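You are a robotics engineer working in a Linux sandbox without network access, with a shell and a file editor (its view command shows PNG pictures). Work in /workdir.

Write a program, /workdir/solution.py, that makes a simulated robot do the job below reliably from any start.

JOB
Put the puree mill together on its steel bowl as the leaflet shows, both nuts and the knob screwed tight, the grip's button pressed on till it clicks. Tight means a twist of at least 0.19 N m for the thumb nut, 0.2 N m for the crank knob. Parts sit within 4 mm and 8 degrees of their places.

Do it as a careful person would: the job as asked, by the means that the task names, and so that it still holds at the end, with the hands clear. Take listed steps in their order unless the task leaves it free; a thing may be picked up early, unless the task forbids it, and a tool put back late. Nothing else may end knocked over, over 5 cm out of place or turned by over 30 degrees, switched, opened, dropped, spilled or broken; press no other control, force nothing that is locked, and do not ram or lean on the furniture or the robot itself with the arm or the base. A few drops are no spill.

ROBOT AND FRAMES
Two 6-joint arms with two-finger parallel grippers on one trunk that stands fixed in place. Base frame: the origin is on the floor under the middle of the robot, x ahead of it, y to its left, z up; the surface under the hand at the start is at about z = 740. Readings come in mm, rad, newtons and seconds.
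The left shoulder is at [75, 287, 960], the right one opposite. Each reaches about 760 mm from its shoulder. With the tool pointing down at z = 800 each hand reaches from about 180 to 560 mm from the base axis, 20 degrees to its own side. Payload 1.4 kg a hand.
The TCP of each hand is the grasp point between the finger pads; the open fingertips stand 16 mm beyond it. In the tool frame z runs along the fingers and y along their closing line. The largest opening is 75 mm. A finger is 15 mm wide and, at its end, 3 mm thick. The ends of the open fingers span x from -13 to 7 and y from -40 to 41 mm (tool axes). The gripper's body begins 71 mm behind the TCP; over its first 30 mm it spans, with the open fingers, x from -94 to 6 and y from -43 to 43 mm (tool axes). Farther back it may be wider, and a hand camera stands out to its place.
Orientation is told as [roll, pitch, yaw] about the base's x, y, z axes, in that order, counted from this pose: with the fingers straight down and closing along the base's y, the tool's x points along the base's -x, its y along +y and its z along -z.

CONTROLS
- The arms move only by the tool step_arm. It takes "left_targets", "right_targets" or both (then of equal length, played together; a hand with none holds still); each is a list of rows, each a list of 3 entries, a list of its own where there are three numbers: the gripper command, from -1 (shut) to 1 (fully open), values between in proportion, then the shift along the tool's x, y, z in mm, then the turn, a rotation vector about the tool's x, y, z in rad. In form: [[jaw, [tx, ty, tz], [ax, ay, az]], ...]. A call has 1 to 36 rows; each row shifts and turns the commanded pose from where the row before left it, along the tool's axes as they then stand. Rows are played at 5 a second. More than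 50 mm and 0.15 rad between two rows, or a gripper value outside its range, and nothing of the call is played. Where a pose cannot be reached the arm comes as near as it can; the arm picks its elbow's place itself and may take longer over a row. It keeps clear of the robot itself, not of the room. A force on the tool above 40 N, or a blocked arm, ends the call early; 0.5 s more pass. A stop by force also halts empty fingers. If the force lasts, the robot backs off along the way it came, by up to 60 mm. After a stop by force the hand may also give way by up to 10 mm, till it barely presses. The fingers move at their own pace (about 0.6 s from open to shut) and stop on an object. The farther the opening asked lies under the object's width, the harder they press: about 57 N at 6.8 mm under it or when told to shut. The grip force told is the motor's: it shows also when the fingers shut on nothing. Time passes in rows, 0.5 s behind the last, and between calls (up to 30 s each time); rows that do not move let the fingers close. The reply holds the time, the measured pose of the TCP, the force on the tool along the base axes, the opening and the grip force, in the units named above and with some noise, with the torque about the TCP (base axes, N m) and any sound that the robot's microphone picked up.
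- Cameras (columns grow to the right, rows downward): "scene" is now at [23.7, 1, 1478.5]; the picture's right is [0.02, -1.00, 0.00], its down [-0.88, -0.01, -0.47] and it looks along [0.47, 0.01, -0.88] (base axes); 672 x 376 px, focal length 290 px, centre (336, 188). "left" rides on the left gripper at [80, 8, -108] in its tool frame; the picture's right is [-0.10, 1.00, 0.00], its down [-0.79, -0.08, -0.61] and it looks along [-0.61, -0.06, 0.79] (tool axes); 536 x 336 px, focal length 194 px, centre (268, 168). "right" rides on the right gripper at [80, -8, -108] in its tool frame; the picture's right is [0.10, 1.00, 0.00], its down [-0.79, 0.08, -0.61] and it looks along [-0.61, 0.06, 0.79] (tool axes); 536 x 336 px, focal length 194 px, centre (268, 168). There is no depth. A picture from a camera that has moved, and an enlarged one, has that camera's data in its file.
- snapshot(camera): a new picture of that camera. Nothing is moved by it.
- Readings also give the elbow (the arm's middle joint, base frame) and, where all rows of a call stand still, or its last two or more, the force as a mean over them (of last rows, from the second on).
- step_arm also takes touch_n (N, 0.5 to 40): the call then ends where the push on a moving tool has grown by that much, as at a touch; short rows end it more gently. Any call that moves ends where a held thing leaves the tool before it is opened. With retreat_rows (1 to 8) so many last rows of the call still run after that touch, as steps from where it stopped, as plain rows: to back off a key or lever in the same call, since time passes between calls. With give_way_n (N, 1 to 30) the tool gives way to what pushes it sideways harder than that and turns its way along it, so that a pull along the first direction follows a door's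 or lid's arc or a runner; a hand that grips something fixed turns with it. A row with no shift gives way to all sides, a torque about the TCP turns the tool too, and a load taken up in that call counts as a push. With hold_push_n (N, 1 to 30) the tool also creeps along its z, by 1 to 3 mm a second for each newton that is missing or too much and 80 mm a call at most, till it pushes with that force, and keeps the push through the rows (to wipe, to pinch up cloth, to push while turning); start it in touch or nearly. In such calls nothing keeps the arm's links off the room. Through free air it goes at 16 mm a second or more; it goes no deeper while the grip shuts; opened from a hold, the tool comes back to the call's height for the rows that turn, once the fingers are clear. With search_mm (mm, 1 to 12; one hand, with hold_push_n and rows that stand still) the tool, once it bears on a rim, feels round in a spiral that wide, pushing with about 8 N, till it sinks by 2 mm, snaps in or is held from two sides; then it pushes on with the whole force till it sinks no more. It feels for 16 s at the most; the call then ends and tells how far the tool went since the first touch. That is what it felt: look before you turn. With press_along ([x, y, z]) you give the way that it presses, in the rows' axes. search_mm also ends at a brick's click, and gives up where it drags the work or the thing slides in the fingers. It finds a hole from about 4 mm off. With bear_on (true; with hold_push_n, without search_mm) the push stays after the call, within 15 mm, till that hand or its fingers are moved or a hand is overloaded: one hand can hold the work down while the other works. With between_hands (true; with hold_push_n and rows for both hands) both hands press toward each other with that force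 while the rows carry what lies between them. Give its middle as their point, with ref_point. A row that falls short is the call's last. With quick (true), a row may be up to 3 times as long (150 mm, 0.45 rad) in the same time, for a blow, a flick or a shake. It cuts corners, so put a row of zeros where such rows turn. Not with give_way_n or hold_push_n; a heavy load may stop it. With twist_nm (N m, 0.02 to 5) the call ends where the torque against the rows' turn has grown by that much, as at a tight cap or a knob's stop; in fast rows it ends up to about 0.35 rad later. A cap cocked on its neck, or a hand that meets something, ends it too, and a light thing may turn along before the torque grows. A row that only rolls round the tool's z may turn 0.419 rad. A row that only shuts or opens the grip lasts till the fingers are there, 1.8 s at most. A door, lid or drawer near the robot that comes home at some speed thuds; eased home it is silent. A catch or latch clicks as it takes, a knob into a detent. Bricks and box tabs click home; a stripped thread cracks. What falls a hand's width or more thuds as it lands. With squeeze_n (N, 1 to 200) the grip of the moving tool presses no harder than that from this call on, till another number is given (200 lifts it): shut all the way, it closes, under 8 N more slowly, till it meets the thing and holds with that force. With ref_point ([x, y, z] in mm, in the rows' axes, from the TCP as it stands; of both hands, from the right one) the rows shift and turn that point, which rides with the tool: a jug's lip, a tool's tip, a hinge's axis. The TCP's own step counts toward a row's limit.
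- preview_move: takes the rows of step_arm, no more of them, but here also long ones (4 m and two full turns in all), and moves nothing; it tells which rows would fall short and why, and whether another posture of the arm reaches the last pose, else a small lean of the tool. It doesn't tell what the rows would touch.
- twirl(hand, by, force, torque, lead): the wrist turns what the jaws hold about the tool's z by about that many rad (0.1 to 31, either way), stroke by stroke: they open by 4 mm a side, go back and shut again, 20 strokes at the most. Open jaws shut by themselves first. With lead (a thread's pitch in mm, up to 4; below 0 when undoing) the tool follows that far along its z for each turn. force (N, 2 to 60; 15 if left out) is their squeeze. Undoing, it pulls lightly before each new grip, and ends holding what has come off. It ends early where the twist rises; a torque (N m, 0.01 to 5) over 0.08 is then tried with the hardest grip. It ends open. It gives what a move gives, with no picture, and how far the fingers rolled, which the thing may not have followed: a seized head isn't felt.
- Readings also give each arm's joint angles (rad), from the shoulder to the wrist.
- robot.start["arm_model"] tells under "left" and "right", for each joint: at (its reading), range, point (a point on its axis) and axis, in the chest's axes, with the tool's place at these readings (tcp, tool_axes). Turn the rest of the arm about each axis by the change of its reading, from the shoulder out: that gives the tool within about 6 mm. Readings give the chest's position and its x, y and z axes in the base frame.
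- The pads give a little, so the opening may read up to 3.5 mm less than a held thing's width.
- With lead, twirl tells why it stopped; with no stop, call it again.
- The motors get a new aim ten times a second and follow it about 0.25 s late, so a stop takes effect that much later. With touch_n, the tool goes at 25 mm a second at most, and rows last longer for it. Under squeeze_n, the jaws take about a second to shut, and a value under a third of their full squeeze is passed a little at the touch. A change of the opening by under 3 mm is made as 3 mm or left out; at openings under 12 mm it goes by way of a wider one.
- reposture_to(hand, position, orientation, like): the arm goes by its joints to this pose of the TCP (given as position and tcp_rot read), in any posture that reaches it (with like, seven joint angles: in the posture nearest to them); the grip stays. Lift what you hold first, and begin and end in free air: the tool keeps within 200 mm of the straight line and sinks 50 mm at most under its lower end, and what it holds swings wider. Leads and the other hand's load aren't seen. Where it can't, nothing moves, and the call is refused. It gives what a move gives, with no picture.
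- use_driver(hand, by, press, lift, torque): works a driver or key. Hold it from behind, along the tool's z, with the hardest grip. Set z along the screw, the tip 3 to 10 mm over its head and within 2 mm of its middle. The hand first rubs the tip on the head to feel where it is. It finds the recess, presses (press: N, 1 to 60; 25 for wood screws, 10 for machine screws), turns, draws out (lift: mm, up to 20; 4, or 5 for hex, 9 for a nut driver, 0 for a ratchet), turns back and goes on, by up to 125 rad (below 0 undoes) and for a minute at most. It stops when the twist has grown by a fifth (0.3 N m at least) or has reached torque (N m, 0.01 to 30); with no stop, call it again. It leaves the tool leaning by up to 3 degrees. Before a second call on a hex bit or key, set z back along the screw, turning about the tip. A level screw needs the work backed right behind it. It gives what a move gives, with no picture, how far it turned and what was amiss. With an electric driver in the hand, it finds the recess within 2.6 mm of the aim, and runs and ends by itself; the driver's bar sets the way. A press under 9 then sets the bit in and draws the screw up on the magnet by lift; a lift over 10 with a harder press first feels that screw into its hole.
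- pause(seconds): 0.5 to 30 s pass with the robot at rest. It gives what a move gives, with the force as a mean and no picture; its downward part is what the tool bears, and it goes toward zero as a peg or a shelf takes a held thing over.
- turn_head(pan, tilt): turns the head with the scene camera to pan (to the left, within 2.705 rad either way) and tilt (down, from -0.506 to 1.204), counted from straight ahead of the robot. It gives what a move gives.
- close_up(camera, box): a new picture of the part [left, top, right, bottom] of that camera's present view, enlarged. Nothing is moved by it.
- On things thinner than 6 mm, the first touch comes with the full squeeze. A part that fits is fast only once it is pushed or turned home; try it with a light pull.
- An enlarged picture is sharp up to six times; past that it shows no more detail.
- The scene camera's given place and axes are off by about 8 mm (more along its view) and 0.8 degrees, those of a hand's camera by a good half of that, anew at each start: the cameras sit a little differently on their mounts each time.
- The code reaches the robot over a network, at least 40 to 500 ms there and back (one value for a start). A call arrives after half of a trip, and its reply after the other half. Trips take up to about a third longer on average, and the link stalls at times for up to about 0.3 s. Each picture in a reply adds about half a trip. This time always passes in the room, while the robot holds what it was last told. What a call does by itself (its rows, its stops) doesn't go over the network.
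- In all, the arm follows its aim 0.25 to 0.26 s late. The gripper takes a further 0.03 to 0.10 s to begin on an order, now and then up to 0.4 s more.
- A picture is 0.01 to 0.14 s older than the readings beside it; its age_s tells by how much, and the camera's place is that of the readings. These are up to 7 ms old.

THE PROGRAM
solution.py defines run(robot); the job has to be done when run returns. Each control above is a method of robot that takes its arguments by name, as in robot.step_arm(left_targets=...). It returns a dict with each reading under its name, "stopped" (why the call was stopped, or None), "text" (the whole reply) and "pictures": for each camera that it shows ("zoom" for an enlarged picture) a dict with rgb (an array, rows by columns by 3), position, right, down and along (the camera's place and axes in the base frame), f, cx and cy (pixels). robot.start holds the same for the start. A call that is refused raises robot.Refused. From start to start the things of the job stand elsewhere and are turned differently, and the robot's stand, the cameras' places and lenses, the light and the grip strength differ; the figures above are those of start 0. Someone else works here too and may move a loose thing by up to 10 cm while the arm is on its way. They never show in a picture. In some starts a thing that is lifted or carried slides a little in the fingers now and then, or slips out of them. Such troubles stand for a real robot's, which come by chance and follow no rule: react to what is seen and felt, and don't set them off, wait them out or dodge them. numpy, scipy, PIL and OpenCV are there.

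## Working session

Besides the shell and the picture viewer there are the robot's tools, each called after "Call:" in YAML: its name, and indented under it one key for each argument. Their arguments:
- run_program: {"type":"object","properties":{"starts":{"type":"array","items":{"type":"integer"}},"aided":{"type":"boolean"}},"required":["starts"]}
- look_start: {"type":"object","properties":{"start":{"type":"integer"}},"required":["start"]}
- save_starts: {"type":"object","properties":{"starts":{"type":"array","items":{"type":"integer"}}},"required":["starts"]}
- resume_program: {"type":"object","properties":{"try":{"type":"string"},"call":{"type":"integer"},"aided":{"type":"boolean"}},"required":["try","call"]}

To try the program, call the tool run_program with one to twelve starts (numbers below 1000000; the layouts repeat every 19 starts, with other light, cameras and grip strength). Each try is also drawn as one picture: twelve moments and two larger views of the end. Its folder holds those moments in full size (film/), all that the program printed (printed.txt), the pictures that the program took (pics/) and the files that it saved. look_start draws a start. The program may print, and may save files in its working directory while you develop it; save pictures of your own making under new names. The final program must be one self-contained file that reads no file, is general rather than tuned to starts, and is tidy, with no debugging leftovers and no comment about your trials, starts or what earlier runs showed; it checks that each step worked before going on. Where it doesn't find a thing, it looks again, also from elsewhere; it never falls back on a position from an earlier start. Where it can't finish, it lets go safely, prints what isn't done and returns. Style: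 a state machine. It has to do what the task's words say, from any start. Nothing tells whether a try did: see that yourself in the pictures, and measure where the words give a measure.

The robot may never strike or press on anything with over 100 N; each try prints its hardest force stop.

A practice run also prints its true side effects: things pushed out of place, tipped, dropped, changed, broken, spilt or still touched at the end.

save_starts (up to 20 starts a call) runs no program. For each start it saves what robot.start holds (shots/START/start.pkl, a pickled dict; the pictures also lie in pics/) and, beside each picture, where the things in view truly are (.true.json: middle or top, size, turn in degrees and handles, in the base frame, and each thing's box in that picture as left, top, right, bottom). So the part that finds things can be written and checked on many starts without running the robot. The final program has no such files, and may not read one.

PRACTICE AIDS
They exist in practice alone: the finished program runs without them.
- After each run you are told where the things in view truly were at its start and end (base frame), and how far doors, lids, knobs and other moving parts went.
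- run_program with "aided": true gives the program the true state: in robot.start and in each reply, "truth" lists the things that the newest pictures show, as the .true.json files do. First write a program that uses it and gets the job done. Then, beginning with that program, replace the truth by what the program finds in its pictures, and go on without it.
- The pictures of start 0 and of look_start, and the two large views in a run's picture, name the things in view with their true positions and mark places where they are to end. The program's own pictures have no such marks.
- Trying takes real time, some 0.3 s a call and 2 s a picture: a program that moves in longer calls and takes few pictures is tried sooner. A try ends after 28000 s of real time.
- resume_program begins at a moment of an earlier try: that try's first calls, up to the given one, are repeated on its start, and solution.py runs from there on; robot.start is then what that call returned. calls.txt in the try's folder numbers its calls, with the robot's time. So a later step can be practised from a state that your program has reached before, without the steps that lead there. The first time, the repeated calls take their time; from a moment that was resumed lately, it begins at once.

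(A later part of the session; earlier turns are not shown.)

```bash
cd /workdir; cat src/50_arm.py
```

```text
# ---------------------------------------------------------------- the arms

class Kinematics:
    """Closed-form joint angles of an arm, from the model that the robot gives."""

    STIFFNESS = np.array([80, 80, 80, 11.5, 15, 10]) * 1e3

    def __init__(self, model, chest):
        points, axes = np.array(model["point"]) + chest, np.array(model["axis"])
        tool = frame(np.array(model["tool_axes"]).T, np.array(model["tcp"]) + chest)
        self.limits = np.array(model["range"])[[0, 1, 3, 4, 5, 6]]
        self.base = points[0] * (1, 1, 0)
        wrist = points[6] + axes[6] * ((points[5] - points[6]) @ axes[6])
        self.wrist_in_tool = apply(inverse(tool), wrist)
        outward = np.cross(axes[1], UP)
        chain = [complex((p - self.base) @ outward, p[2]) for p in (points[1], points[3], points[4], wrist)]
        self.shoulder = chain[0]
        self.lengths = np.abs(np.diff(chain))
        self.signs = np.sign([axes[0, 2], -1, -1, -1, axes[5] @ outward, axes[6] @ tool[:3, 2]])
        self.zero = np.zeros(6)
        self.zero = np.array(model["at"])[[0, 1, 3, 4, 5, 6]] - self.solve(tool)[0]

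    def solve(self, pose):
        """Joint angles, points on the joints' axes and those axes; None where the arm is too short."""
        wrist = apply(pose, self.wrist_in_tool)
        azimuth = bearing(wrist - self.base)
        outward, across = heading(azimuth), heading(azimuth + np.pi / 2)
        along = pose[:3, 2]
        pitch = np.arctan2(along @ outward, -along[2]) - np.pi / 2
        upper, fore, neck = self.lengths
        knuckle = complex((wrist - self.base) @ outward, wrist[2]) - neck * np.exp(1j * pitch)
        line = knuckle - self.shoulder
        cosine = (abs(line) ** 2 + upper ** 2 - fore ** 2) / (2 * abs(line) * upper)
        if abs(cosine) >= 1:
            return None
        raised = np.angle(line) + np.arccos(cosine)
        elbow = self.shoulder + upper * np.exp(1j * raised)
        slope = np.angle(knuckle - elbow)
        swing_axis = unit(np.cross(along, across))
        roll = np.arctan2(-pose[:3, 1] @ swing_axis, pose[:3, 0] @ swing_axis)
        angles = [azimuth, raised, slope - raised, pitch - slope, np.arcsin(along @ across), wrapped(roll + np.pi)]
        points = [self.base + outward * p.real + UP * p.imag for p in (self.shoulder, elbow, knuckle)]
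        return (self.zero + self.signs * angles, np.array([self.base, *points, wrist, wrist]),
                np.array([UP, across, across, across, swing_axis, along]))

    def joint_axes(self, pose):
        """Points on the joints' axes and those axes, at the pose or as near to it as the arm gets."""
        while (solved := self.solve(pose)) is None:
            pose = shifted(pose, 0.05 * (self.base + (300, 0, 900) - pose[:3, 3]))
        return solved[1:]

    def give(self, pose, point, load):
        """The change of the pose as the soft joints bend under a load that pulls down at the point."""
        points, axes = self.joint_axes(pose)
        bends = -load * np.cross(axes, point - points)[:, 2] / self.STIFFNESS
        return bends @ np.hstack([np.cross(axes, pose[:3, 3] - points), axes])

    def roll(self, pose):
        """How far the hand is turned from looking straight away from the shoulder."""
        return wrapped(yaw_of(pose[:3, :3] @ TOOL_DOWN) - bearing(pose[:3, 3] - self.base))

    def to_polar(self, pose):
        """The pose as numbers that can be blended without winding the wrist up."""
        offset, level = pose[:3, 3] - self.base, pose[:3, :3] @ TOOL_DOWN
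        return np.r_[norm(offset[:2]), bearing(offset), offset[2], self.roll(pose), rotvec_of(turn(-UP * yaw_of(level)) @ level)]

    def from_polar(self, polar):
        radius, azimuth, z, roll, *tilt = polar
        return frame(turn(UP * (azimuth + roll)) @ turn(tilt) @ TOOL_DOWN, self.base + radius * heading(azimuth) + z * UP)

    def sweep(self, start, end):
        """Poses about 20 mm apart on an arc round the shoulder."""
        first, last = self.to_polar(start), self.to_polar(end)
        count = int(norm((last - first) * (1, max(first[0], last[0]), 1, 120, 120, 120, 0)) / 20) + 1
        return [self.from_polar(polar) for polar in np.linspace(first, last, count + 1)[1:]]

    def balls(self, pose):
        """The wrist and the forearm as rows of x, y, z and radius."""
        solved = self.solve(pose)
        if solved is None:
            return np.array([[*apply(pose, self.wrist_in_tool), 90]])
        (_, _, elbow, knuckle, wrist, _), axes = solved[1:]
        outward = axes[4] * np.sign(axes[4] @ (np.cross(axes[1], UP) + UP))
        centres = [*np.linspace(elbow, knuckle, 6), wrist, wrist + 55 * outward]
        return np.column_stack([centres, np.full(len(centres), 45)])

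    def slack(self, pose):
        """How far the joints stay from their limits, and the camera from the arm; below 0 the pose is out of reach."""
        solved = self.solve(pose)
        if solved is None:
            return -1.0
        angles, (_, shoulder, elbow, knuckle, _, _), _ = solved
        stretch = self.lengths[:2].sum() - norm(knuckle - shoulder)
        camera, upper = apply(pose, CAMERA_AT) - shoulder, (elbow - shoulder) / self.lengths[0]
        camera_gap = norm(camera - max(camera @ upper, 0) * upper) - 64
        return min(*(angles - self.limits[:, 0]), *(self.limits[:, 1] - angles), (stretch - 6) / 60, camera_gap / 80)


class PoseError:
    """Learns how the hand's true pose differs from the pose that its motors read."""

    NOISE = np.array([1.0, 1.0, 1.0, 0.004, 0.004, 0.004])

    def __init__(self, kinematics):
        self.kinematics = kinematics
        self.samples = []
        self.weights = None

    def basis(self, read):
        """Columns: the change of pose that each likely cause would bring, at its likely size."""
        points, axes = self.kinematics.joint_axes(read)
        none, columns = np.zeros(3), []
        for sweep, axis in zip(np.cross(axes, read[:3, 3] - points), axes):
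            columns += [0.015 * np.r_[sweep, axis], 0.04 * np.r_[none, axis], 3e-5 * sweep[2] * np.r_[sweep, axis]]
        for axis in (*np.eye(3), *read[:3, :3].T, axes[1], np.cross(axes[1], UP), axes[4]):
            columns += [np.r_[4 * axis, none], np.r_[none, 0.004 * axis]]
        for axis in axes[3:5]:
            columns.append(np.r_[2 * np.cross(axis, read[:3, 0]), none])
        return np.array(columns).T

    def learn(self, read, true):
        self.samples = [s for s in self.samples if self.nearness(s[0], read) < 0.95]
        self.samples.append((read, self.basis(read), change_between(read, true)))
        rows = np.vstack([basis / self.NOISE[:, None] for _, basis, _ in self.samples])
        values = np.concatenate([error / self.NOISE for _, _, error in self.samples])
        self.weights = np.linalg.solve(rows.T @ rows + np.eye(rows.shape[1]), rows.T @ values)

    @staticmethod
    def nearness(one, other):
        change = change_between(one, other)
        return np.exp(-(norm(change[:3]) / 200) ** 2 - (norm(change[3:]) / 1.0) ** 2)

    def at(self, read):
        if not self.samples:
            return np.zeros(6)
        last, basis, error = self.samples[-1]
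        return self.basis(read) @ self.weights + self.nearness(last, read) * (error - basis @ self.weights)

    def true_pose(self, read):
        return nudged(read, self.at(read))

    def read_pose(self, true):
        read = true
        for _ in range(3):
            read = nudged(true, -self.at(read))
        return read


def tremble(row):
    return heading(1.5 * row) + 1.3 * np.sin(1.5 * row + 1) * UP


class Arm:
    """One arm with its gripper and camera, moved by true poses."""

    def __init__(self, robot, side):
        self.robot, self.side = robot, side
        self.reply = robot.start
        self.kinematics = Kinematics(robot.start["arm_model"][side], robot.start["chest position"])
        self.error = PoseError(self.kinematics)
        self.command = self.read
        self.opening = FULL_OPENING
        self.sag = np.zeros(6)
        self.held = self.hold = self.brace = None
        self.load = 0.0
        self.mount = inverse(self.read) @ View(robot.start["pictures"][side]).told_pose
        self.park_pose = tool_pose((120, 530 * SIDES[side], 1000), 70 * DEG * SIDES[side])

    def reading(self, name):
        return np.array(self.reply[f"{self.side}_{name}"])

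    @property
    def read(self):
        rotation = Rotation.from_euler("xyz", self.reading("tcp_rot")).as_matrix()
        return frame(rotation @ TOOL_DOWN, self.reading("position"))

    @property
    def pose(self):
        return self.error.true_pose(self.read)

    @property
    def parked(self):
        return norm((self.pose - self.park_pose)[:3, 3]) < 50

    @property
    def bodies(self):
        pose = self.pose
        return [(PALM, pose)] + [(shape, pose @ place) for shape, place in fingers_at(self.reading("gripper_width"))]

    def balls(self, pose, opening):
        hand = hand_balls(int(np.ceil(opening)))
        return np.vstack([np.column_stack([apply(pose, hand[:, :3]), hand[:, 3]]), self.kinematics.balls(pose)])

    def loaded_balls(self, pose):
        balls = [self.balls(pose, max(self.opening, self.reading("gripper_width")))]
        if self.held:
            balls.append(self.held.balls(pose @ self.hold))
        return np.vstack(balls)

    def height_over(self, seat):
        return (self.pose @ self.hold - seat)[2, 3]

    def droop(self, pose):
        return self.kinematics.give(pose, (pose @ self.hold)[:3, 3], self.load) if self.load else np.zeros(6)

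    def slack(self, pose):
        return self.kinematics.slack(nudged(pose, -self.error.at(pose) - self.droop(pose)))

    def within_reach(self, pose):
        """The pose, drawn in and leant toward the shoulder as far as it has to be."""
        inward = unit((self.kinematics.base - pose[:3, 3]) * (1, 1, 0))
        poses = (nudged(pose, steps * np.r_[8 * inward, 2 * DEG * np.cross(UP, inward)]) for steps in range(25))
        return next((nearer for nearer in poses if self.slack(nearer) > 0.05), pose)

    def command_for(self, pose):
        return nudged(self.error.read_pose(pose), -self.sag - self.droop(pose))

    def rows_through(self, commands, pace, spin):
        """Rows, as finely as the robot reads them, that lead through the commands; and the command after each row."""
        rows, poses, last = [], [], self.command
        jaw = float(np.clip(2 * self.opening / FULL_OPENING - 1, -1, 1))
        for start, end in zip([last, *commands], commands):
            change = change_between(start, end)
            count = max(1, np.ceil(norm(change[:3]) / pace), np.ceil(norm(change[3:]) / spin))
            for share in np.arange(1, count + 1) / count:
                step = inverse(last) @ nudged(start, share * change)
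                shift, rotvec = np.round(step[:3, 3], 1), np.round(rotvec_of(step[:3, :3]), 4)
                last = last @ frame(turn(rotvec), shift)
                rows.append([jaw, shift.tolist(), rotvec.tolist()])
                poses.append(last)
        return rows, poses

    def play(self, commands, pace=40.0, spin=0.13, shut_from=None, **options):
        """Leads the commanded pose through the given ones; returns whether a twist that was asked for stopped it."""
        rows, poses = self.rows_through(commands, pace, spin)
        for row in rows[shut_from:] if shut_from else ():
            row[0], self.opening = -1.0, 0.0
        while rows:
            self.reply = self.robot.step_arm(**{f"{self.side}_targets": rows[:36]}, **options)
            self.command, rows, poses, stopped = poses[:36][-1], rows[36:], poses[36:], self.reply["stopped"]
            if stopped or "out of reach" in self.reply["text"]:
                miss = self.lag
                self.start_afresh()
                if stopped and "twist_nm" in options:
                    return True
                if stopped or norm(miss[:3]) > 22 or norm(miss[3:]) > 0.25:
                    raise Setback(f"the {self.side} arm stopped: {stopped or 'out of reach'}")
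                rows, poses = self.rows_through(poses, pace, spin)
        return False

    @property
    def lag(self):
        """How far the hand is from its command, beyond what is expected."""
        return change_between(self.command, self.read) - self.droop(self.read) - self.sag

    def start_afresh(self):
        """After a stop, and on letting go under strain, the robot takes the measured pose as its command."""
        self.command, self.sag = self.read, np.zeros(6)

    def set_jaws(self, opening):
        letting_go, self.opening = opening > self.opening and self.reading("gripper_force") > 8, opening
        self.play([self.command])
        if letting_go and norm(self.lag[:3]) > 6:
            self.start_afresh()

    def grips(self, width):
        return abs(self.reading("gripper_width") + 1 - width) < 2.5 and self.reading("gripper_force") > 8

    def move(self, *poses, **options):
        return self.play([self.command_for(pose) for pose in poses], **options)

    def shake_to(self, *poses, **options):
        """Ends a move with a fading tremble, which frees the joints from their friction."""
        commands = [self.command_for(pose) for pose in poses]
        self.play(commands + [shifted(commands[-1], (4 - row / 4) * tremble(row)) for row in range(17)], **options)
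        self.sag = self.sag + self.lag * np.interp(norm(self.lag[:3]), (2.5, 7), (0.55, 0.9))

    def look(self, table):
        """A picture from the hand; where it shows enough table, the hand's true pose is learnt."""
        view = View(self.robot.snapshot(camera=self.side)["pictures"][self.side], self.pose @ self.mount)
        view.matched = (self.error.samples and table.locate(view, 14)) or table.locate(view, 60)
        if view.matched:
            self.error.learn(self.read, view.pose @ inverse(self.mount))
        return view

    def find_fingers(self, wide):
        """Corrects the camera's place on the hand by where it sees the fingers."""
        fingers = fingers_at(self.reading("gripper_width"))
        rough = Fit(fingers, wide.pose @ inverse(self.mount), [wide], (7, 5, 8, 0, 0, 0))
        tips = np.vstack([apply(rough.pose @ place, shape.points[shape.points[:, 2] > -15]) for shape, place in fingers])
        fine = Fit(fingers, rough.pose, [close_up(self.robot, self.side, wide, tips), wide], (2, 2, 2, 0.003, 0.003, 0.003))
        trace("fingers", self.side, change_between(self.mount, inverse(fine.pose) @ wide.pose), fine.score)
        if fine.score > 0.6:
            self.mount = inverse(fine.pose) @ wide.pose


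def close_up(robot, camera, wide, points, border=6.0):
    """An enlarged picture of the part of a wide view that holds the points."""
    pixels = wide.project(points)
    low, high = pixels.min(axis=0) - border, pixels.max(axis=0) + border
    size = np.ceil(wide.size * np.clip(np.max((high - low) / wide.size), 1 / 6, 0.9))
    corner = np.clip(np.round((low + high - size) / 2), 0, wide.size - size)
    box = [int(v) for v in (*corner, *(corner + size))]
    return View(robot.close_up(camera=camera, box=box)["pictures"]["zoom"], wide.pose)
```

```bash
cd /workdir; cat src/60_bench.py; cat dev/harness.py
```

```text
# ---------------------------------------------------------------- the bench: what is where, and how to get there

CRUISE_Z = TABLE_Z + 135


def room(balls, bodies):
    """The least gap between the balls and the bodies or the trunk, counted up to 40 mm."""
    centres, radii = balls[:, :3], balls[:, 3]
    gap = 40.0
    for shape, pose in (*bodies, TRUNK):
        near = norm(centres - pose[:3, 3]) - radii < shape.reach + gap
        if near.any():
            gap = min(gap, np.min(clearance(centres[near], [(shape, pose)]) - radii[near]))
    return gap


def gap_between(balls, others):
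    return np.min(cdist(balls[:, :3], others[:, :3]) - balls[:, 3:] - others[:, 3])


class Bench:
    """The robot's picture of the table and the things on it."""

    def __init__(self, robot):
        self.robot = robot
        self.arms = [Arm(robot, side) for side in SIDES]
        self.things = make_things()
        self.parts = [self.things[name] for name in STACK]
        self.scene = self.tiles = self.table = self.top = None

    def other(self, arm):
        return self.arms[arm is self.arms[0]]

    def standing(self, *left_out):
        carried = [arm.held for arm in self.arms]
        return [thing for thing in self.things.values() if thing.pose is not None and thing not in (*left_out, *carried)]

    def bodies(self, *left_out):
        return [thing.body for thing in self.standing(*left_out)]

    @property
    def mill(self):
        return [part for part in self.parts if part.mounted]

    @property
    def next_part(self):
        return next((part for part in self.parts if not part.mounted), None)

    # ------------------------------------------------------------ calibration

    def picture_scene(self):
        picture = self.robot.snapshot(camera="scene")["pictures"]["scene"]
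        self.scene = View(picture, self.scene and self.scene.pose)
        self.tiles = [close_up(self.robot, "scene", self.scene,
                               [(x + dx, y + dy, TABLE_Z) for dx in (0, 300) for dy in (0, 460)], border=2)
                      for x in (150, 450) for y in (-690, -230, 230)]

    def map_table(self):
        """Maps the table from the scene camera and levels that map by pictures from the hands, which it returns."""
        for arm in self.arms:
            arm.move(tool_pose((260, 400 * SIDES[arm.side], 1000)), arm.park_pose)
        self.robot.turn_head(pan=0.0, tilt=1.05)
        self.picture_scene()
        self.table = TableMap(self.tiles)
        sights = []
        for arm in self.arms:
            for y, yaw in ((420, 10 * DEG), (200, -20 * DEG)):
                arm.move(tool_pose((380, y * SIDES[arm.side], 930), yaw * SIDES[arm.side]))
                view = arm.look(self.table)
                arm.find_fingers(view)
                if view.matched:
                    sights.append((arm, arm.read, view, self.scene.project(view.matched[1])))
            arm.move(tool_pose((260, 400 * SIDES[arm.side], 1000)))
        if not sights:
            raise Setback("the hands' cameras don't recognise the table")

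        def misses(x):
            scene_pose = nudged(self.scene.pose, np.r_[0, 0, 0, x[:2], 0])
            return np.concatenate([(view.project(self.scene.on_level(pixels, pose=scene_pose), nudged(view.pose, change))
                                    - view.matched[0]).ravel()
                                   for (_, _, view, pixels), change in zip(sights, x[2:].reshape(-1, 6))])

        x = least_squares(misses, np.zeros(2 + 6 * len(sights)), x_scale="jac").x
        for (_, _, view, _), change in zip(sights, x[2:].reshape(-1, 6)):
            view.pose = nudged(view.pose, change)
        for view in (*self.tiles, self.scene):
            view.pose = nudged(view.pose, np.r_[0, 0, 0, x[:2], 0])
        return sights

    def adjust_map(self, sights):
        """Scales the map by the sizes of the large parts and shifts it to agree with the arms' readings."""
        overview = Overview(self.scene, self.tiles)
        large = [self.things[name] for name in ("leaflet", "hopper", "bar", "bowl", "disc")]
        self.take_stock(overview, large)
        fits = [self.fit(part, overview.views_of(part.points()), (8, 8, 12, 0, 0, 0.01))
                for part in large[1:] if part.pose is not None]
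        for thing in self.things.values():
            thing.pose = None
        if len(fits) < 2:
            raise Setback("the mill's large parts are not in view")
        shrink = np.median([fit.change[2] for fit in fits]) / (self.scene.pose[2, 3] - TABLE_Z)
        foot = np.r_[self.scene.pose[:2, 3], TABLE_Z]
        offset = np.mean([read - view.pose @ inverse(arm.mount) for arm, read, view, _ in sights], axis=0)[:3, 3]
        for view in (self.scene, *self.tiles, *(view for _, _, view, _ in sights)):
            view.pose = shifted(view.pose, shrink * (foot - view.pose[:3, 3]) + offset * (1, 1, 0))
        self.table = TableMap(self.tiles)
        for arm in self.arms:
            arm.error = PoseError(arm.kinematics)
        for arm, read, view, _ in sights:
            arm.error.learn(read, view.pose @ inverse(arm.mount))

    # ------------------------------------------------------------ finding

    def take_stock(self, overview, things):
        """Finds the things anew; one that is hidden from this camera stays where it was last seen."""
        former = {thing: thing.pose for thing in things}
        for body in (TRUNK, *self.bodies(*things)):
            overview.account_for(*body)
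        for thing in things:
            thing.pose = self.find_bar(overview) if thing.name == "bar" else overview.find(thing)
            if thing.pose is None and former[thing] is not None and overview.hides(thing, former[thing]):
                thing.pose = former[thing]
            if thing.pose is not None:
                overview.account_for(*thing.body)
        left, right = self.things["left nut"], self.things["right nut"]
        if all(nut.pose is not None and not (nut.mounted or nut.perched) for nut in (left, right)):
            right.pose, left.pose = sorted((left.pose, right.pose), key=lambda pose: pose[1, 3])

    def find_bar(self, overview):
        """The bar lies on its rest at first, and later maybe on the table."""
        bar, rest = self.things["bar"], self.things["rest"]
        pose = overview.find(bar, TABLE_Z + REST_HEIGHT)
        if pose is not None and rest.pose is None:
            rest.pose = shifted(pose, -REST_HEIGHT * UP)
            overview.account_for(*rest.body)
        return pose if pose is not None and clearance([pose[:3, 3]], [rest.body])[0] < 20 else overview.find(bar)

    def survey(self):
        """Finds all that lies on the table in the last pictures of the scene."""
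        overview = Overview(self.scene, self.tiles)
        self.top = overview.top
        if self.mill:
            self.find_mill(overview)
        self.take_stock(overview, [thing for thing in self.things.values() if thing.name != "rest"
                                   and (not (thing.mounted or thing.perched) if thing in self.parts else thing.pose is None)])

    def fit_mill(self, views, spread):
        base = self.mill[0].pose
        return Fit([(part.shape, inverse(base) @ part.pose) for part in self.mill], base, views, spread,
                   self.in_the_way(*self.mill))

    def find_mill(self, overview):
        points = np.vstack([part.points() for part in self.mill])
        for views, reach, swing in ((overview.views_of(points), 6, 0.05), (overview.tiles, 55, 0.25)):
            fit = self.fit_mill(views, (reach, reach, 0, 0, 0, swing * (len(self.mill) > 1)))
            if self.mill[0].matches(fit):
                self.place(self.mill[0], fit.pose)
                return

    # ------------------------------------------------------------ measuring

    def close_ups(self, arms, points):
        """Enlarged views of the points; a camera that doesn't find its own place counts only if no other does."""
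        views = {arm.side: arm.look(self.table) for arm in arms}
        sides = [side for side in views if views[side].matched] or views
        return [close_up(self.robot, side, views[side], points, border=9) for side in sides]

    def in_the_way(self, *left_out):
        bodies = self.bodies(*left_out)
        for arm in self.arms:
            bodies += arm.bodies
            if arm.held and arm.held not in left_out:
                bodies.append((arm.held.shape, arm.pose @ arm.hold))
        return bodies

    def fit(self, part, views, spread):
        spread = np.multiply(spread, (1, 1, 1, 1, 1, part.period > 0))
        return Fit([(part.shape, np.eye(4))], part.pose, views, spread, self.in_the_way(part))

    def measure(self, part, views, *spreads):
        """Corrects the part's pose, trying the wider spreads if the match is poor; returns whether it was seen."""
        fits = []
        for spread in spreads:
            if not fits or fits[-1].score < 0.5:
                fits.append(self.fit(part, views, spread))
        fit = max(fits, key=lambda one: one.score - 0.04 * fits.index(one))
        if not part.matches(fit):
            return False
        self.place(part, fit.pose)
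        return True

    def carries(self, part, other):
        return other is part or (other.host is not None and self.carries(part, self.things[other.host]))

    def place(self, part, pose):
        """Notes where the part is.  In the mill, what it carries goes with it and what lies under it slides along."""
        motion, slide = pose @ inverse(part.pose), (pose - part.pose)[:3, 3] * (1, 1, 0)
        for other in self.parts:
            if part.mounted and (other.mounted or other.perched):
                other.pose = motion @ other.pose if self.carries(part, other) else shifted(other.pose, slide)
        part.pose = pose

    def measure_hold(self, arm, views):
        """Corrects how the held part lies between the fingers; returns whether it was seen."""
        part, pads = arm.held, frame(position=(0, 0, 10))
        swivel = 0.04 if part.name in ("hopper", "crank", "paddle") else 0.012
        for spread in ((2.2, 0.7, 2.2, 0.012, 0.05, swivel), (6, 1, 6, 0.015, 0.15, 2 * swivel)):
            fit = Fit([(part.shape, inverse(pads) @ arm.hold)], arm.pose @ pads, views, spread, self.in_the_way(part))
            if fit.score > 0.45:
                break
        if part.matches(fit):
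            arm.hold = inverse(arm.pose) @ fit.pose @ inverse(pads) @ arm.hold
        return part.matches(fit)

    def locate_hand(self, arm):
        """Learns the hand's true pose from the table or, where it sees too little of that, from the mill."""
        view = arm.look(self.table)
        if not view.matched and len(self.mill) > 1:
            fit = self.fit_mill([view], (4, 4, 4, 0, 0, 0))
            if fit.seen > 200 and fit.score > 0.3:
                arm.error.learn(arm.read, fit.guess @ inverse(fit.pose) @ arm.pose)

    # ------------------------------------------------------------ moving

    def room_on_the_way(self, arm, pose):
        balls, other = arm.loaded_balls(pose), self.other(arm)
        return min(room(balls, self.bodies()), gap_between(balls, other.balls(other.read, other.opening)) - 10,
                   np.min(balls[:, 2] - balls[:, 3]) - TABLE_Z)

    def route(self, arm, goal):
        """Poses that lead up, over and down to the goal with room to spare, or None."""
        start, kinematics = arm.pose, arm.kinematics
        ends = [(pose[:2, 3], min(self.room_on_the_way(arm, pose) - 2, 3)) for pose in (start, goal)]

        def through(*corners):
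            return [pose for a, b in zip(corners, corners[1:]) if not np.allclose(a, b) for pose in kinematics.sweep(a, b)]

        def free(*corners):
            return all(self.room_on_the_way(arm, pose) > min(16, *(gap + 0.3 * max(norm(pose[:2, 3] - end) - 5, 0)
                                                                    for end, gap in ends))
                       and arm.slack(pose) > 0 for pose in through(*corners)[::-1])

        def climbs(pose, level):
            tops = (shifted(pose, rise * UP) for rise in np.arange(level - pose[2, 3], 0, -10))
            top = next((top for top in tops if arm.slack(top) > 0.05), pose)
            radius, azimuth, _, *turned = kinematics.to_polar(pose)
            for back, swerve in ((0, 0), (90, 0), (180, 0), (40, 0.2), (40, -0.2), (-90, 0)):
                polar = (max(radius - back, 125), azimuth + swerve, level, *turned)
                corners = (pose, top, arm.within_reach(kinematics.from_polar(polar)))
                if free(*corners):
                    yield corners

        if (min(start[2, 3], goal[2, 3]) > CRUISE_Z or norm(start[:2, 3] - goal[:2, 3]) < 30) and free(start, goal):
            return through(start, goal)[::-2][::-1] or [goal]
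        for level in max(start[2, 3], goal[2, 3], CRUISE_Z) + np.arange(0, 220, 35):
            ups, downs = [], []
            for up, down in itertools.zip_longest(climbs(start, level), climbs(goal, level)):
                ups, downs = ups + [up] * bool(up), downs + [down] * bool(down)
                if ups and downs and free(ups[-1][-1], downs[-1][-1]):
                    return through(*ups[-1], *downs[-1][::-1])[::-2][::-1]
        return None

    def make_way(self, arm, *poses):
        """Parks the other arm if it is near any of these poses."""
        other = self.other(arm)
        if any(gap_between(arm.loaded_balls(pose), other.balls(other.pose, other.opening)) < 15 for pose in poses):
            self.park(other)

    def travel(self, arm, goal, shake=False):
        self.make_way(arm, goal)
        poses = self.route(arm, goal)
        if poses is None:
            self.park(self.other(arm))
            poses = self.route(arm, goal)
        if poses is None:
            raise Setback(f"the {arm.side} arm finds no free way")
        (arm.shake_to if shake else arm.move)(*poses, pace=45)

    def park(self, arm):
        """Brings the arm out of the way; if the other one hems it in, that goes first."""
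        for one in (arm, self.other(arm), arm):
            if not arm.parked and not one.held and (poses := self.route(one, one.park_pose)):
                one.move(*poses, pace=45)
        if not arm.parked:
            raise Setback(f"the {arm.side} arm cannot get out of the way")

    def settle(self, arm, goal, tolerance):
        """Brings the hand to a goal close by, as judged by its camera."""
        sag = arm.sag
        for attempt in range(3):
            arm.shake_to(goal, pace=12)
            if norm((arm.sag - sag)[:3]) > 10:
                arm.sag = sag
                arm.move(backed(arm.pose, 10), pace=8)
                raise Setback(f"something blocks the {arm.side} hand")
            self.locate_hand(arm)
            miss = change_between(goal, arm.pose)
            trace("settle", miss)
            if norm(miss * (1, 1, 0.5, 40, 40, 40)) < tolerance + 0.7 * attempt:
                return


def trace(*words):
    print(*words)


"""Practice harness: logs, overlays, checkpoints."""
from lib import *
import traceback,builtins
NAMES={'mill bowl':'bowl','mill hopper':'hopper','sieve disc':'disc','mill paddle':'paddle','mill spring':'spring','thrust collar':'collar','cross bar':'bar','mill crank':'crank','wooden grip':'grip','grip button':'button','crank knob':'knob','thumb nut':'nut','bar rest':'rest'}
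class Rec:
    def __init__(s,robot,base=0): s.r=robot;s.start=robot.start;s.Refused=robot.Refused;s.n=base;s.t=robot.start['time'];s.log=[];s.truth={};s.note(robot.start)
    def note(s,r):
        if r.get('truth'):
            new={}
            for t in r['truth']: new.setdefault(NAMES.get(t['name'],t['name']),[]).append(t)
            s.truth.update(new)
    def __getattr__(s,n):
        def f(**k):
            r=getattr(s.r,n)(**k);s.n+=1;s.t=r.get('time',s.t);s.note(r)
            s.log.append((s.n,n,k,{a:b for a,b in r.items() if a!='pictures'}))
            if r.get('heard'): mill.trace('HEARD',r['heard'])
            return r
        return f
View.__getstate__=lambda v:{k:x for k,x in v.__dict__.items() if k not in('smooth','edge_cache')}
View.__setstate__=lambda v,d:v.__dict__.update(d,edge_cache={})
def shapes(things): return {**{n:t.shape for n,t in things.items()},'FINGER':FINGER,'PALM':PALM,'TRUNK':TRUNK[0]}
_big={}
def dump(obj,A,name):
    ids={id(s):n for n,s in shapes(A.bench.things).items()};ids[id(A.robot)]='robot'
    for o in (A.bench.table,A.bench.tiles):
        if o is None: continue
        if id(o) not in _big: _big[id(o)]=(o,os.path.abspath(f'ck/big{A.robot.n}_{len(_big)}.pkl'));pickle.dump(o,open(_big[id(o)][1],'wb'))
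        ids[id(o)]=_big[id(o)][1]
    class Pk(pickle.Pickler):
        def persistent_id(s,o): return ids.get(id(o))
    with open(name,'wb') as f: Pk(f).dump(obj)
def undump(name,robot=None):
    d=shapes(make_things())
    for k,v in d.items(): v.name=k
    d['robot']=robot
    class Up(pickle.Unpickler):
        def persistent_load(s,i): return d[i] if i in d else d.setdefault(i,pickle.load(open(os.path.dirname(name)+'/'+os.path.basename(i),'rb')))
    return Up(open(name,'rb')).load()
def rundir(run): return glob.glob('/workdir/runs/%03d_*'%int(run))[0]
def tr(A,name,near):
    ts=A.robot.truth.get(name.split()[-1],[])
    if not ts: return ''
    t=min(ts,key=lambda t:norm(np.array(t['centre'])-near[:3,3]));return f"T{t['centre'][:2]} z{t['foot_top_z']} yaw{t['yaw']} tilt{t['tilt']}"
def harness(most=0,resume=None,stop=None):
    def run(robot):
        os.makedirs('ck',exist_ok=True);rec=Rec(robot);f=open('trace.txt','w',buffering=1)
        mill.trace=lambda *a:builtins.print(f'{rec.n} {rec.t:.0f}',*a,file=f)
        def say(*a):
            mill.trace('##',*a)
            if 'in place' not in a[0]: builtins.print(f'[{rec.n} t{rec.t:.0f}]',*a)
        mill.print=say;state=State.CALIBRATE
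        if resume and rec.t>1:
            rec.n=resume[1];state,A=undump(glob.glob(resume[0]+f'/ck/s{resume[1]:04d}_*.pkl')[0],rec)
        else: A=Assembly(rec)
        Assembly.MOST_SETBACKS=most+A.setbacks
        for st in State:
            if st is State.END: continue
            def wrap(st=st,g=getattr(Assembly,st.name.lower())):
                def h(a):
                    m=a.move;mill.trace('==',st.name,*((m.arm.side,m.part.name) if m and st.name not in('CHOOSE','SEARCH','RECOVER') else ()),
                        *((round(m.cost,1),m.arm.kinematics.to_polar(m.part.pose@m.grasp),m.arm.kinematics.to_polar(m.goal@m.grasp)) if st.name in('FETCH','RELOCATE') else ()))
                    if st.name not in('CALIBRATE',) and not glob.glob(f'ck/s{rec.n:04d}_*'): dump((st,a),a,f'ck/s{rec.n:04d}_{st.name}.pkl')
                    if st is State.FINISH and a.bench.next_part or stop and stop(a,st): return State.END
                    return g(a)
                return h
            setattr(Assembly,st.name.lower(),wrap())
        _init=Fit.__init__;fits=[]
        def init(s,*a,**k): _init(s,*a,**k);fits.append(s);del fits[:-2]
        Fit.__init__=init
        _m,_h=Bench.measure,Bench.measure_hold
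        def measure(b,part,views,*sp):
            before=part.pose;fits.clear();ok=_m(b,part,views,*sp)
            mill.trace('measure',part.name,ok,[(round(float(x.score),2),x.seen) for x in fits],show(change_between(before,part.pose)),part.pose[:3,3],round(yaw_of(part.pose)/DEG,1),tr(A,part.name,part.pose))
            dump(list(fits),A,f'ck/f{rec.n:04d}_{part.name.replace(" ","")}.pkl');return ok
        def measure_hold(b,arm,views):
            before=arm.pose@arm.hold;fits.clear();ok=_h(b,arm,views);now=arm.pose@arm.hold
            mill.trace('hold',arm.held.name,ok,[(round(float(x.score),2),x.seen) for x in fits],show(change_between(before,now)),now[:3,3],round(yaw_of(now)/DEG,1),tr(A,arm.held.name,now))
            dump(list(fits),A,f'ck/f{rec.n:04d}_hold.pkl');return ok
        Bench.measure,Bench.measure_hold=measure,measure_hold
        _l=Arm.look
        def look(arm,table):
            p=arm.pose;v=_l(arm,table);mill.trace('look',arm.side,len(v.matched[0]) if v.matched else 'NOMATCH',show(change_between(p,arm.pose)));return v
        Arm.look=look
        _g=Arm.grips
        def grips(arm,w): r=_g(arm,w);mill.trace('grips',arm.side,r,w,arm.reading('gripper_width'),arm.reading('gripper_force'));return r
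        Arm.grips=grips
        try: A.run(state)
        except Exception: builtins.print(traceback.format_exc()[-900:])
        builtins.print(f'end call {rec.n} t{rec.t:.0f} mounted {len(A.bench.mill)} cpu {time.process_time():.0f}')
        pickle.dump(rec.log,open('log.pkl','wb'))
    return run
```

```bash
cd /workdir; cat dev/replay.py dev/lib.py dev/mock.py dev/mocks.sh dev/why.py dev/tr.sh; cat runs/048_start102/printed.txt | head -40; sh dev/tr.sh 048/102 150 260 'look|settle' | cut -c1-220 | head -60
```

```text
from harness import *
class Replay:
    class Refused(Exception): pass
    def __init__(s,run,n):
        s.d=d='/workdir/runs/'+run.replace('/','_start');s.L={x[0]:x for x in pickle.load(open(d+'/log.pkl','rb'))};s.n=n
        calls=[int(l.split()[0]) for l in open(d+'/calls.txt') if 'snapshot' in l or 'close_up' in l]
        s.pics=dict(zip(calls[::-1],sorted(glob.glob(d+'/pics/*.png'),key=lambda f:-int(os.path.basename(f).split('_')[0]))));s.truth={}
        for i in range(min(s.L),n+1): Rec.note(s,s.L[i][3])
    def picture(s,n):
        j=json.load(open(s.pics[n][:-4]+'.json'));j['rgb']=cv2.imread(s.pics[n])[...,::-1].copy();return j
    def __getattr__(s,name):
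        def f(**k):
            s.n+=1;_,nm,kk,r=s.L[s.n];assert nm==name,(s.n,nm,name);r=dict(r);Rec.note(s,r)
            if s.n in s.pics: r['pictures']={('zoom' if name=='close_up' else k['camera']):s.picture(s.n)}
            return r
        return f
def at(run,n):
    R=Replay(run,n);st,A=undump(glob.glob(R.d+f'/ck/s{n:04d}_*.pkl')[0],R);return st,A
def states(run,pat):
    import re
    return [int(l.split()[0]) for l in open('/workdir/runs/'+run.replace('/','_start')+'/trace.txt') if re.search(pat,l)]
mill.trace=lambda *a:None
import glob,sys,types,pickle,time,os,json
_src=''.join(open(f).read() for f in sorted(glob.glob('/workdir/src/*.py')))
open('/workdir/dev/_mill_%d.py'%os.getpid(),'w').write(_src); os.replace('/workdir/dev/_mill_%d.py'%os.getpid(),'/workdir/dev/mill.py')
sys.dont_write_bytecode=True
import mill
from mill import *
from base import Log
np.set_printoptions(precision=2,suppress=True,linewidth=200)
def show(c): return np.r_[c[:3],c[3:]/DEG]
def load(run):
    d=glob.glob('/workdir/runs/%03d_*'%int(run))[0]
    return pickle.load(open(d+'/log.pkl','rb'))
def save_img(ims,cols=2,name='/workdir/m.png'):
    h=max(i.shape[0] for i in ims);w=max(i.shape[1] for i in ims)
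    W=np.zeros((h*((len(ims)+cols-1)//cols),w*cols,3),np.uint8)
    for j,i in enumerate(ims): W[h*(j//cols):h*(j//cols)+i.shape[0],w*(j%cols):w*(j%cols)+i.shape[1]]=i if i.ndim==3 else i[...,None]
    cv2.imwrite(name,W[...,::-1])
I4=np.eye(4)
def bright(rgb,gain=1.25,gamma=.75): return np.clip(255*(rgb/255.*gain)**gamma,0,255).astype(np.uint8)
def overlay(view,bodies,others=(),size=(536,400),crop=True,label='',margin=12):
    t=EdgeTrack(view,bodies,others)
    px=view.project(t.points)
    lo,hi=(px.min(0)-margin,px.max(0)+margin) if crop and len(px) else (np.zeros(2),view.size-1.)
    s=np.min(np.array(size)/(hi-lo)); o=(lo+hi)/2-np.array(size)/2/s
    im=cv2.warpAffine(bright(view.rgb),np.array([[s,0,-o[0]*s],[0,s,-o[1]*s]]),size,flags=cv2.INTER_CUBIC)
    for p in np.round((px-o)*s).astype(int):
        if 0<=p[0]<size[0] and 0<=p[1]<size[1]: im[p[1],p[0]:p[0]+2]=(255,0,255) if im[p[1],p[0],0]<im[p[1],p[0],1]+30. else (0,255,255)
    cv2.putText(im,str(label),(3,12),0,.45,(255,255,0))
    return im
def plane(v,o,ex,ey,xr,yr,s,step=10,gain=1.25,gamma=.75):
    X,Y=np.meshgrid(np.arange(xr[0],xr[1],1/s),np.arange(yr[1],yr[0],-1/s))
    uv=v.project(np.array(o)+X[...,None]*ex+Y[...,None]*ey).astype(np.float32)
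    im=bright(cv2.remap(v.rgb,uv[...,0],uv[...,1],cv2.INTER_CUBIC),gain,gamma)
    ov=im.copy()
    for x in range(int(np.ceil(xr[0]/step))*step,int(xr[1]),step):
        u=int(round((x-xr[0])*s)); cv2.line(ov,(u,0),(u,im.shape[0]),(0,0,255),1); cv2.putText(im,str(x),(u+1,10),0,.35,(255,255,0))
    for y in range(int(np.ceil(yr[0]/step))*step,int(yr[1]),step):
        u=int(round((yr[1]-y)*s)); cv2.line(ov,(0,u),(im.shape[1],u),(0,0,255),1); cv2.putText(im,str(y),(0,u-1),0,.35,(255,255,0))
    return cv2.addWeighted(im,.8,ov,.2,0)
def side(v,o,xr,yr,s,step=5,**k):
    o=np.array(o,float);return plane(v,o,unit(np.cross(o-v.pose[:3,3],UP)),UP,xr,yr,s,step,**k)
from lib import *
class MockRobot:
    class Refused(Exception): pass
    def __init__(s,start):
        s.start=start;s.r={k:v for k,v in start.items() if k not in('pictures','truth')};s.r.update(text='',stopped=None,heard='click');s.n=0;s.calls=0
        s.T={h:frame(Rotation.from_euler('xyz',start[h+'_tcp_rot']).as_matrix()@TOOL_DOWN,start[h+'_position']) for h in SIDES}
    def out(s):
        s.calls+=1
        for h,T in s.T.items(): s.r[h+'_position']=T[:3,3].copy();s.r[h+'_tcp_rot']=Rotation.from_matrix(T[:3,:3]@TOOL_DOWN).as_euler('xyz')
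        return dict(s.r)
    def step_arm(s,**k):
        for h in SIDES:
            rows=k.get(h+'_targets',[])
            assert len(rows)<=36
            for j,t,a in rows:
                assert norm(np.array(t))<=50*(3 if k.get('quick') else 1) and norm(np.array(a))<=.15*(3 if k.get('quick') else 1)
                s.T[h]=s.T[h]@frame(turn(a),t);s.r[h+'_gripper_width']=max(12,(j+1)*37.5);s.r['time']+=.2;s.r[h+'_wrist_torque']=[0,0,.6 if j==-1 else .1];WATCH(s,h)
        s.n+='twist_nm' in k;s.r['stopped']='twist' if 'twist_nm' in k and s.n%10==0 else None
        s.r['time']=round(s.r['time']+.7,1)
        return s.out()
    def __getattr__(s,n): return lambda **k:s.out()
CUR={}
def WATCH(s,h):
    A=CUR.get('A')
    if not A or not A.move or not os.environ.get('GAP'): return
    L,R=[a.balls(a.error.true_pose(s.T[a.side]),max(s.r[a.side+'_gripper_width'],a.brace[1] if a.brace else 28)) for a in A.bench.arms];g=gap_between(L,R);k=A.move.part.name+h[0]+str([a.brace is not None for a in A.bench.arms].count(True))
    if g<CUR['gaps'].get(k,8): CUR['gaps'][k]=round(float(g))
class FakeFit:
    def __init__(s,shapes,guess,views,spread,others=()): s.pose=s.guess=guess;s.change=np.zeros(6);s.score=.7;s.seen=300
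fake=types.SimpleNamespace(matched=([1],[1]),pose=I4)
mill.Fit=FakeFit;Arm.look=lambda *a:fake;mill.close_up=lambda *a,**k:fake;Arm.grips=lambda *a:True;mill.trace=lambda *a:0
Bench.picture_scene=Bench.survey=lambda s:None
_wd=mill.work_down
def wd(b,arm,seat): _wd(b,arm,seat);arm.move(seat@inverse(arm.hold));return True
mill.work_down=wd;mill.RAISED=0
def make(s):
    m=MockRobot(pickle.load(open('/workdir/shots/0/start.pkl','rb')));A=Assembly(m);b=A.bench
    poses,b.top,arms=pickle.load(open(f'/workdir/dev/lay{s}.pkl','rb'))
    for n,p in poses.items(): b.things[n].pose=p if p is not None else upright(412,-78)
    for a,x in zip(b.arms,arms): a.mount,a.error.samples,a.error.weights=x;a.move(tool_pose((260,400*SIDES[a.side],1000)))
    return A
out=[]
def say(t):
    if 'in place' not in t and 'tightened' not in t and 'click' not in t and 'assembled' not in t: out.append(t[:70])
mill.print=say;Assembly.MOST_SETBACKS=1
_nt=Plan.next_transfer
def nt(p):
    m,mount=_nt(p);k=m.arm.kinematics;lean=round(-k.to_polar(m.part.pose@m.grasp)[5]/DEG)
    if not mount or m.cost>LIM: out.append(f"{m.arm.side[0].upper()}:{m.part.name.replace('left ','l').replace('right ','r')}{'' if mount else '>'+'%d,%d'%tuple(m.goal[:2,3])}"+(f"(c{m.cost:.0f} l{lean} r{k.roll(m.part.pose@m.grasp):.1f},{k.roll(m.goal@m.grasp):.1f})" if m.cost>LIM else ''))
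    return m,mount
Plan.next_transfer=nt;LIM=float(os.environ.get('LIM',7))
if __name__=='__main__':
    for s in map(int,sys.argv[1:]):
        out.clear();CUR.clear();A=make(s);CUR.update(A=A,gaps={});t=time.time();A.run(State.CHOOSE)
        print(s,f'cpu{time.time()-t:.0f} t{A.robot.r["time"]:.0f}',A.plan and A.plan.station[:2,3],*out,CUR['gaps'] or '',flush=True)
cd /workdir/dev; python3 mock.py 20 21 22 23 24 25 26 27 28 29 > a.txt 2>&1 & python3 mock.py 30 31 32 33 34 35 36 37 38 > b.txt 2>&1; wait; cat a.txt b.txt | sed -E 's/ [LR]:[a-z]+>[-0-9,]+/./g; s/ cpu[0-9]+//; s/\[[^]]*\]//' | tr '\n' ';'
from mock import *
_route=Bench.route
def what(b,arm,pose):
    balls,o=arm.loaded_balls(pose),b.other(arm)
    d={t.name:np.min(clearance(balls[:,:3],[t.body])-balls[:,3]) for t in b.standing()}
    d.update(trunk=room(balls,[]),arm=gap_between(balls,o.balls(o.read,o.opening))-10,table=np.min(balls[:,2]-balls[:,3])-740)
    n=min(d,key=d.get);return f'{n} {d[n]:.0f} s{arm.slack(pose):.2f}'
last=[]
def route(b,arm,goal):
    r=_route(b,arm,goal)
    if r is None:
        k=arm.kinematics;last[:]=['no route',arm.side,arm.held and arm.held.name,k.to_polar(arm.pose),'->',k.to_polar(goal),'other',b.other(arm).kinematics.to_polar(b.other(arm).pose),
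        '\n up',[what(b,arm,shifted(arm.pose,z*UP)) for z in range(0,200,20)],'\n down',[what(b,arm,shifted(goal,z*UP)) for z in range(0,200,20)]]
    else: last.clear()
    return r
Bench.route=route
def say(t):
    if 'Setb' in t: print(t,A.move.part.name,A.move.arm.kinematics.to_polar(A.move.arm.pose),*last);sys.exit()
mill.print=say
A=make(int(sys.argv[1]));A.run(State.CHOOSE);print(out)
# tr.sh 033/22 from to
awk -v a=$2 -v b=$3 '$1>=a && $1<=b' /workdir/runs/$(echo $1 | sed 's,/,_start,')/trace.txt | grep -v "likely\|find \|fingers${4:+\\|$4}" | sed -E 's/ +/ /g; s/\[ /[/g' | cut -c1-200
[31 t57] Setback: the button is not seen where it was.
[207 t479] Setback: the paddle cannot be reached.
[216 t499] Setback: the paddle cannot be reached.
[223 t499] Setback: the paddle cannot be reached.
[230 t499] Setback: the paddle cannot be reached.
end call 230 t499 mounted 3 cpu 107
151 371 look left 229 [0.25 -0.31 0.36 0.02 0.09 0.03]
152 371 measure hopper True [(0.75, 1068)] [0.15 0.04 0. 0. -0. -0.07] [452.66 194.34 740. ] 96.4 T[451.0, 195.0] z[740.0, 824.0] yaw97.0 tilt0
154 377 look left 165 [0.03 0.09 -0.18 0.01 -0.04 0.05]
154 377 settle [0.41 0.69 0.32 0. -0. 0. ]
155 379 grips left True 4.5 3.8 58.5
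156 381 == ALIGN left hopper
157 387 grips left True 4.5 2.0 59.0
160 392 look left 110 [-1.24 -0.63 -2.28 0.18 0.07 -0.08]
161 392 look right 81 [-4.44 2.07 1.61 0.69 0.12 0.43]
163 392 hold hopper True [(0.2, 1682), (0.62, 1714)] [-1.07 0.59 -13.3 -0.05 1.88 -3.44] [326.92 21.88 819.07] 66.4 T[328.0, 21.0] z[815.0, 906.0] yaw67.0 tilt2
163 392 measure bowl True [(0.43, 604), (0.42, 605)] [-0.35 -0.49 0.74 -0. -0. 0. ] [328.63 21.75 740.74] 15.0 T[328.0, 22.0] z[740.0, 814.0] yaw-166.0 tilt0
163 392 == INSERT left hopper
165 404 look left 112 [0.07 0.23 0.02 0.02 0.01 0.08]
165 404 settle [-0.94 -0.08 -0.98 -0. 0.01 0. ]
167 409 look left 106 [-0.17 -0.13 -0.07 0.01 0.02 0.06]
167 409 settle [-0.7 -0. -0.66 0. 0. 0. ]
168 413 down 5.5 8.0
169 416 down -3 -0.4
169 416 grips left True 4.5 2.0 59.4
172 420 == CHECK left hopper
173 420 look left 157 [0.61 -0.12 -0.07 -0.03 -0.07 -0.02]
174 420 look right 77 [0.2 -0.34 -0. 0.03 0.01 0.04]
176 420 measure hopper True [(0.67, 2308)] [0.65 0.84 -0.5 -0.08 0.09 -0.39] [329.28 22.58 800.24] 69.6 T[329.0, 22.0] z[800.0, 884.0] yaw70.0 tilt0
176 420 check hopper [0.65 0.84 -0.5 ] 0.1 -0.4
176 420 ## The hopper is in place.
176 420 == CHOOSE
176 420 == FETCH right disc 1.1 [409.49 0.26 768.9 0.11 0. -0.21 0. ] [418.55 0.87 832.57 0.6 0. -0.21 0. ]
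181 439 look right 475 [0.07 0.62 2.03 0.03 0.07 -0.07]
182 439 measure disc True [(0.66, 377)] [-0.11 0.08 0. 0. -0. -0. ] [457.78 -195.43 740. ] -9.0 T[458.0, -195.0] z[740.0, 775.0] yaw-110.0 tilt0
184 445 look right 399 [0.32 -0.14 0.32 0.1 -0.09 0.01]
184 445 settle [1.79 0.06 1.56 -0. -0.01 -0.01]
186 450 look right 401 [0.29 0.06 0.06 -0.04 0.05 0.02]
186 450 settle [0.38 -0.07 0.4 -0. -0. 0. ]
187 452 grips right True 12 11.0 58.5
188 453 == ALIGN right disc
189 461 grips right True 12 11.0 59.3
190 461 look left 108 [-1.62 -0.4 -0.42 -0.02 0.04 -0.26]
191 461 look right 84 [-1.89 1.43 -0.48 -0.3 -0.18 -0.09]
193 461 hold disc True [(0.26, 609), (0.64, 652)] [-0.41 -2.48 -12.36 0.91 -0.01 1.93] [325.52 20.08 873.28] 56.5 T[325.0, 20.0] z[872.0, 909.0] yaw-50.0 tilt1
193 461 measure hopper True [(0.67, 1534)] [0.13 0.25 -0.54 0. -0. -0.05] [329.41 22.83 800.03] 69.6 T[329.0, 22.0] z[800.0, 884.0] yaw70.0 tilt0
193 461 == INSERT right disc
195 470 look right 82 [1.38 -0.8 -0.43 0.21 0.14 0.19]
195 470 settle [0.54 -0.19 -1.17 0. 0.01 0.01]
196 475 grips right True 12 11.0 59.3
199 479 == CHECK right disc
200 479 look left 108 [0.07 -0.18 0.14 0.04 0.02 -0.01]
201 479 look right 96 [-0.55 -0.12 -0.26 -0.04 0.01 -0.27]
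203 479 measure hopper True [(0.62, 1768)] [0.25 -0.2 -0.12 0. -0. -0.14] [329.66 22.63 799.91] 69.4 T[329.0, 23.0] z[800.0, 884.0] yaw70.0 tilt0
204 479 look left 109 [0.09 0.07 0.12 0. 0.02 -0.01]
205 479 look right 93 [-0.17 -0.67 -0.07 0.07 -0.04 0.05]
207 479 measure disc True [(0.68, 520)] [0.14 -0.14 -0.18 0.11 -0.08 -0. ] [329.79 22.49 802.83] 54.4 T[329.0, 23.0] z[803.0, 838.0] yaw-52.0 tilt0
207 479 check disc [0.14 -0.14 -0.18] 0.1 -15.0
207 479 ## The disc is in place.
207 479 == CHOOSE
207 479 ## Setback: the paddle cannot be reached.
207 479 == RECOVER
216 499 == SEARCH
216 499 == CHOOSE
216 499 ## Setback: the paddle cannot be reached.
216 499 == RECOVER
```

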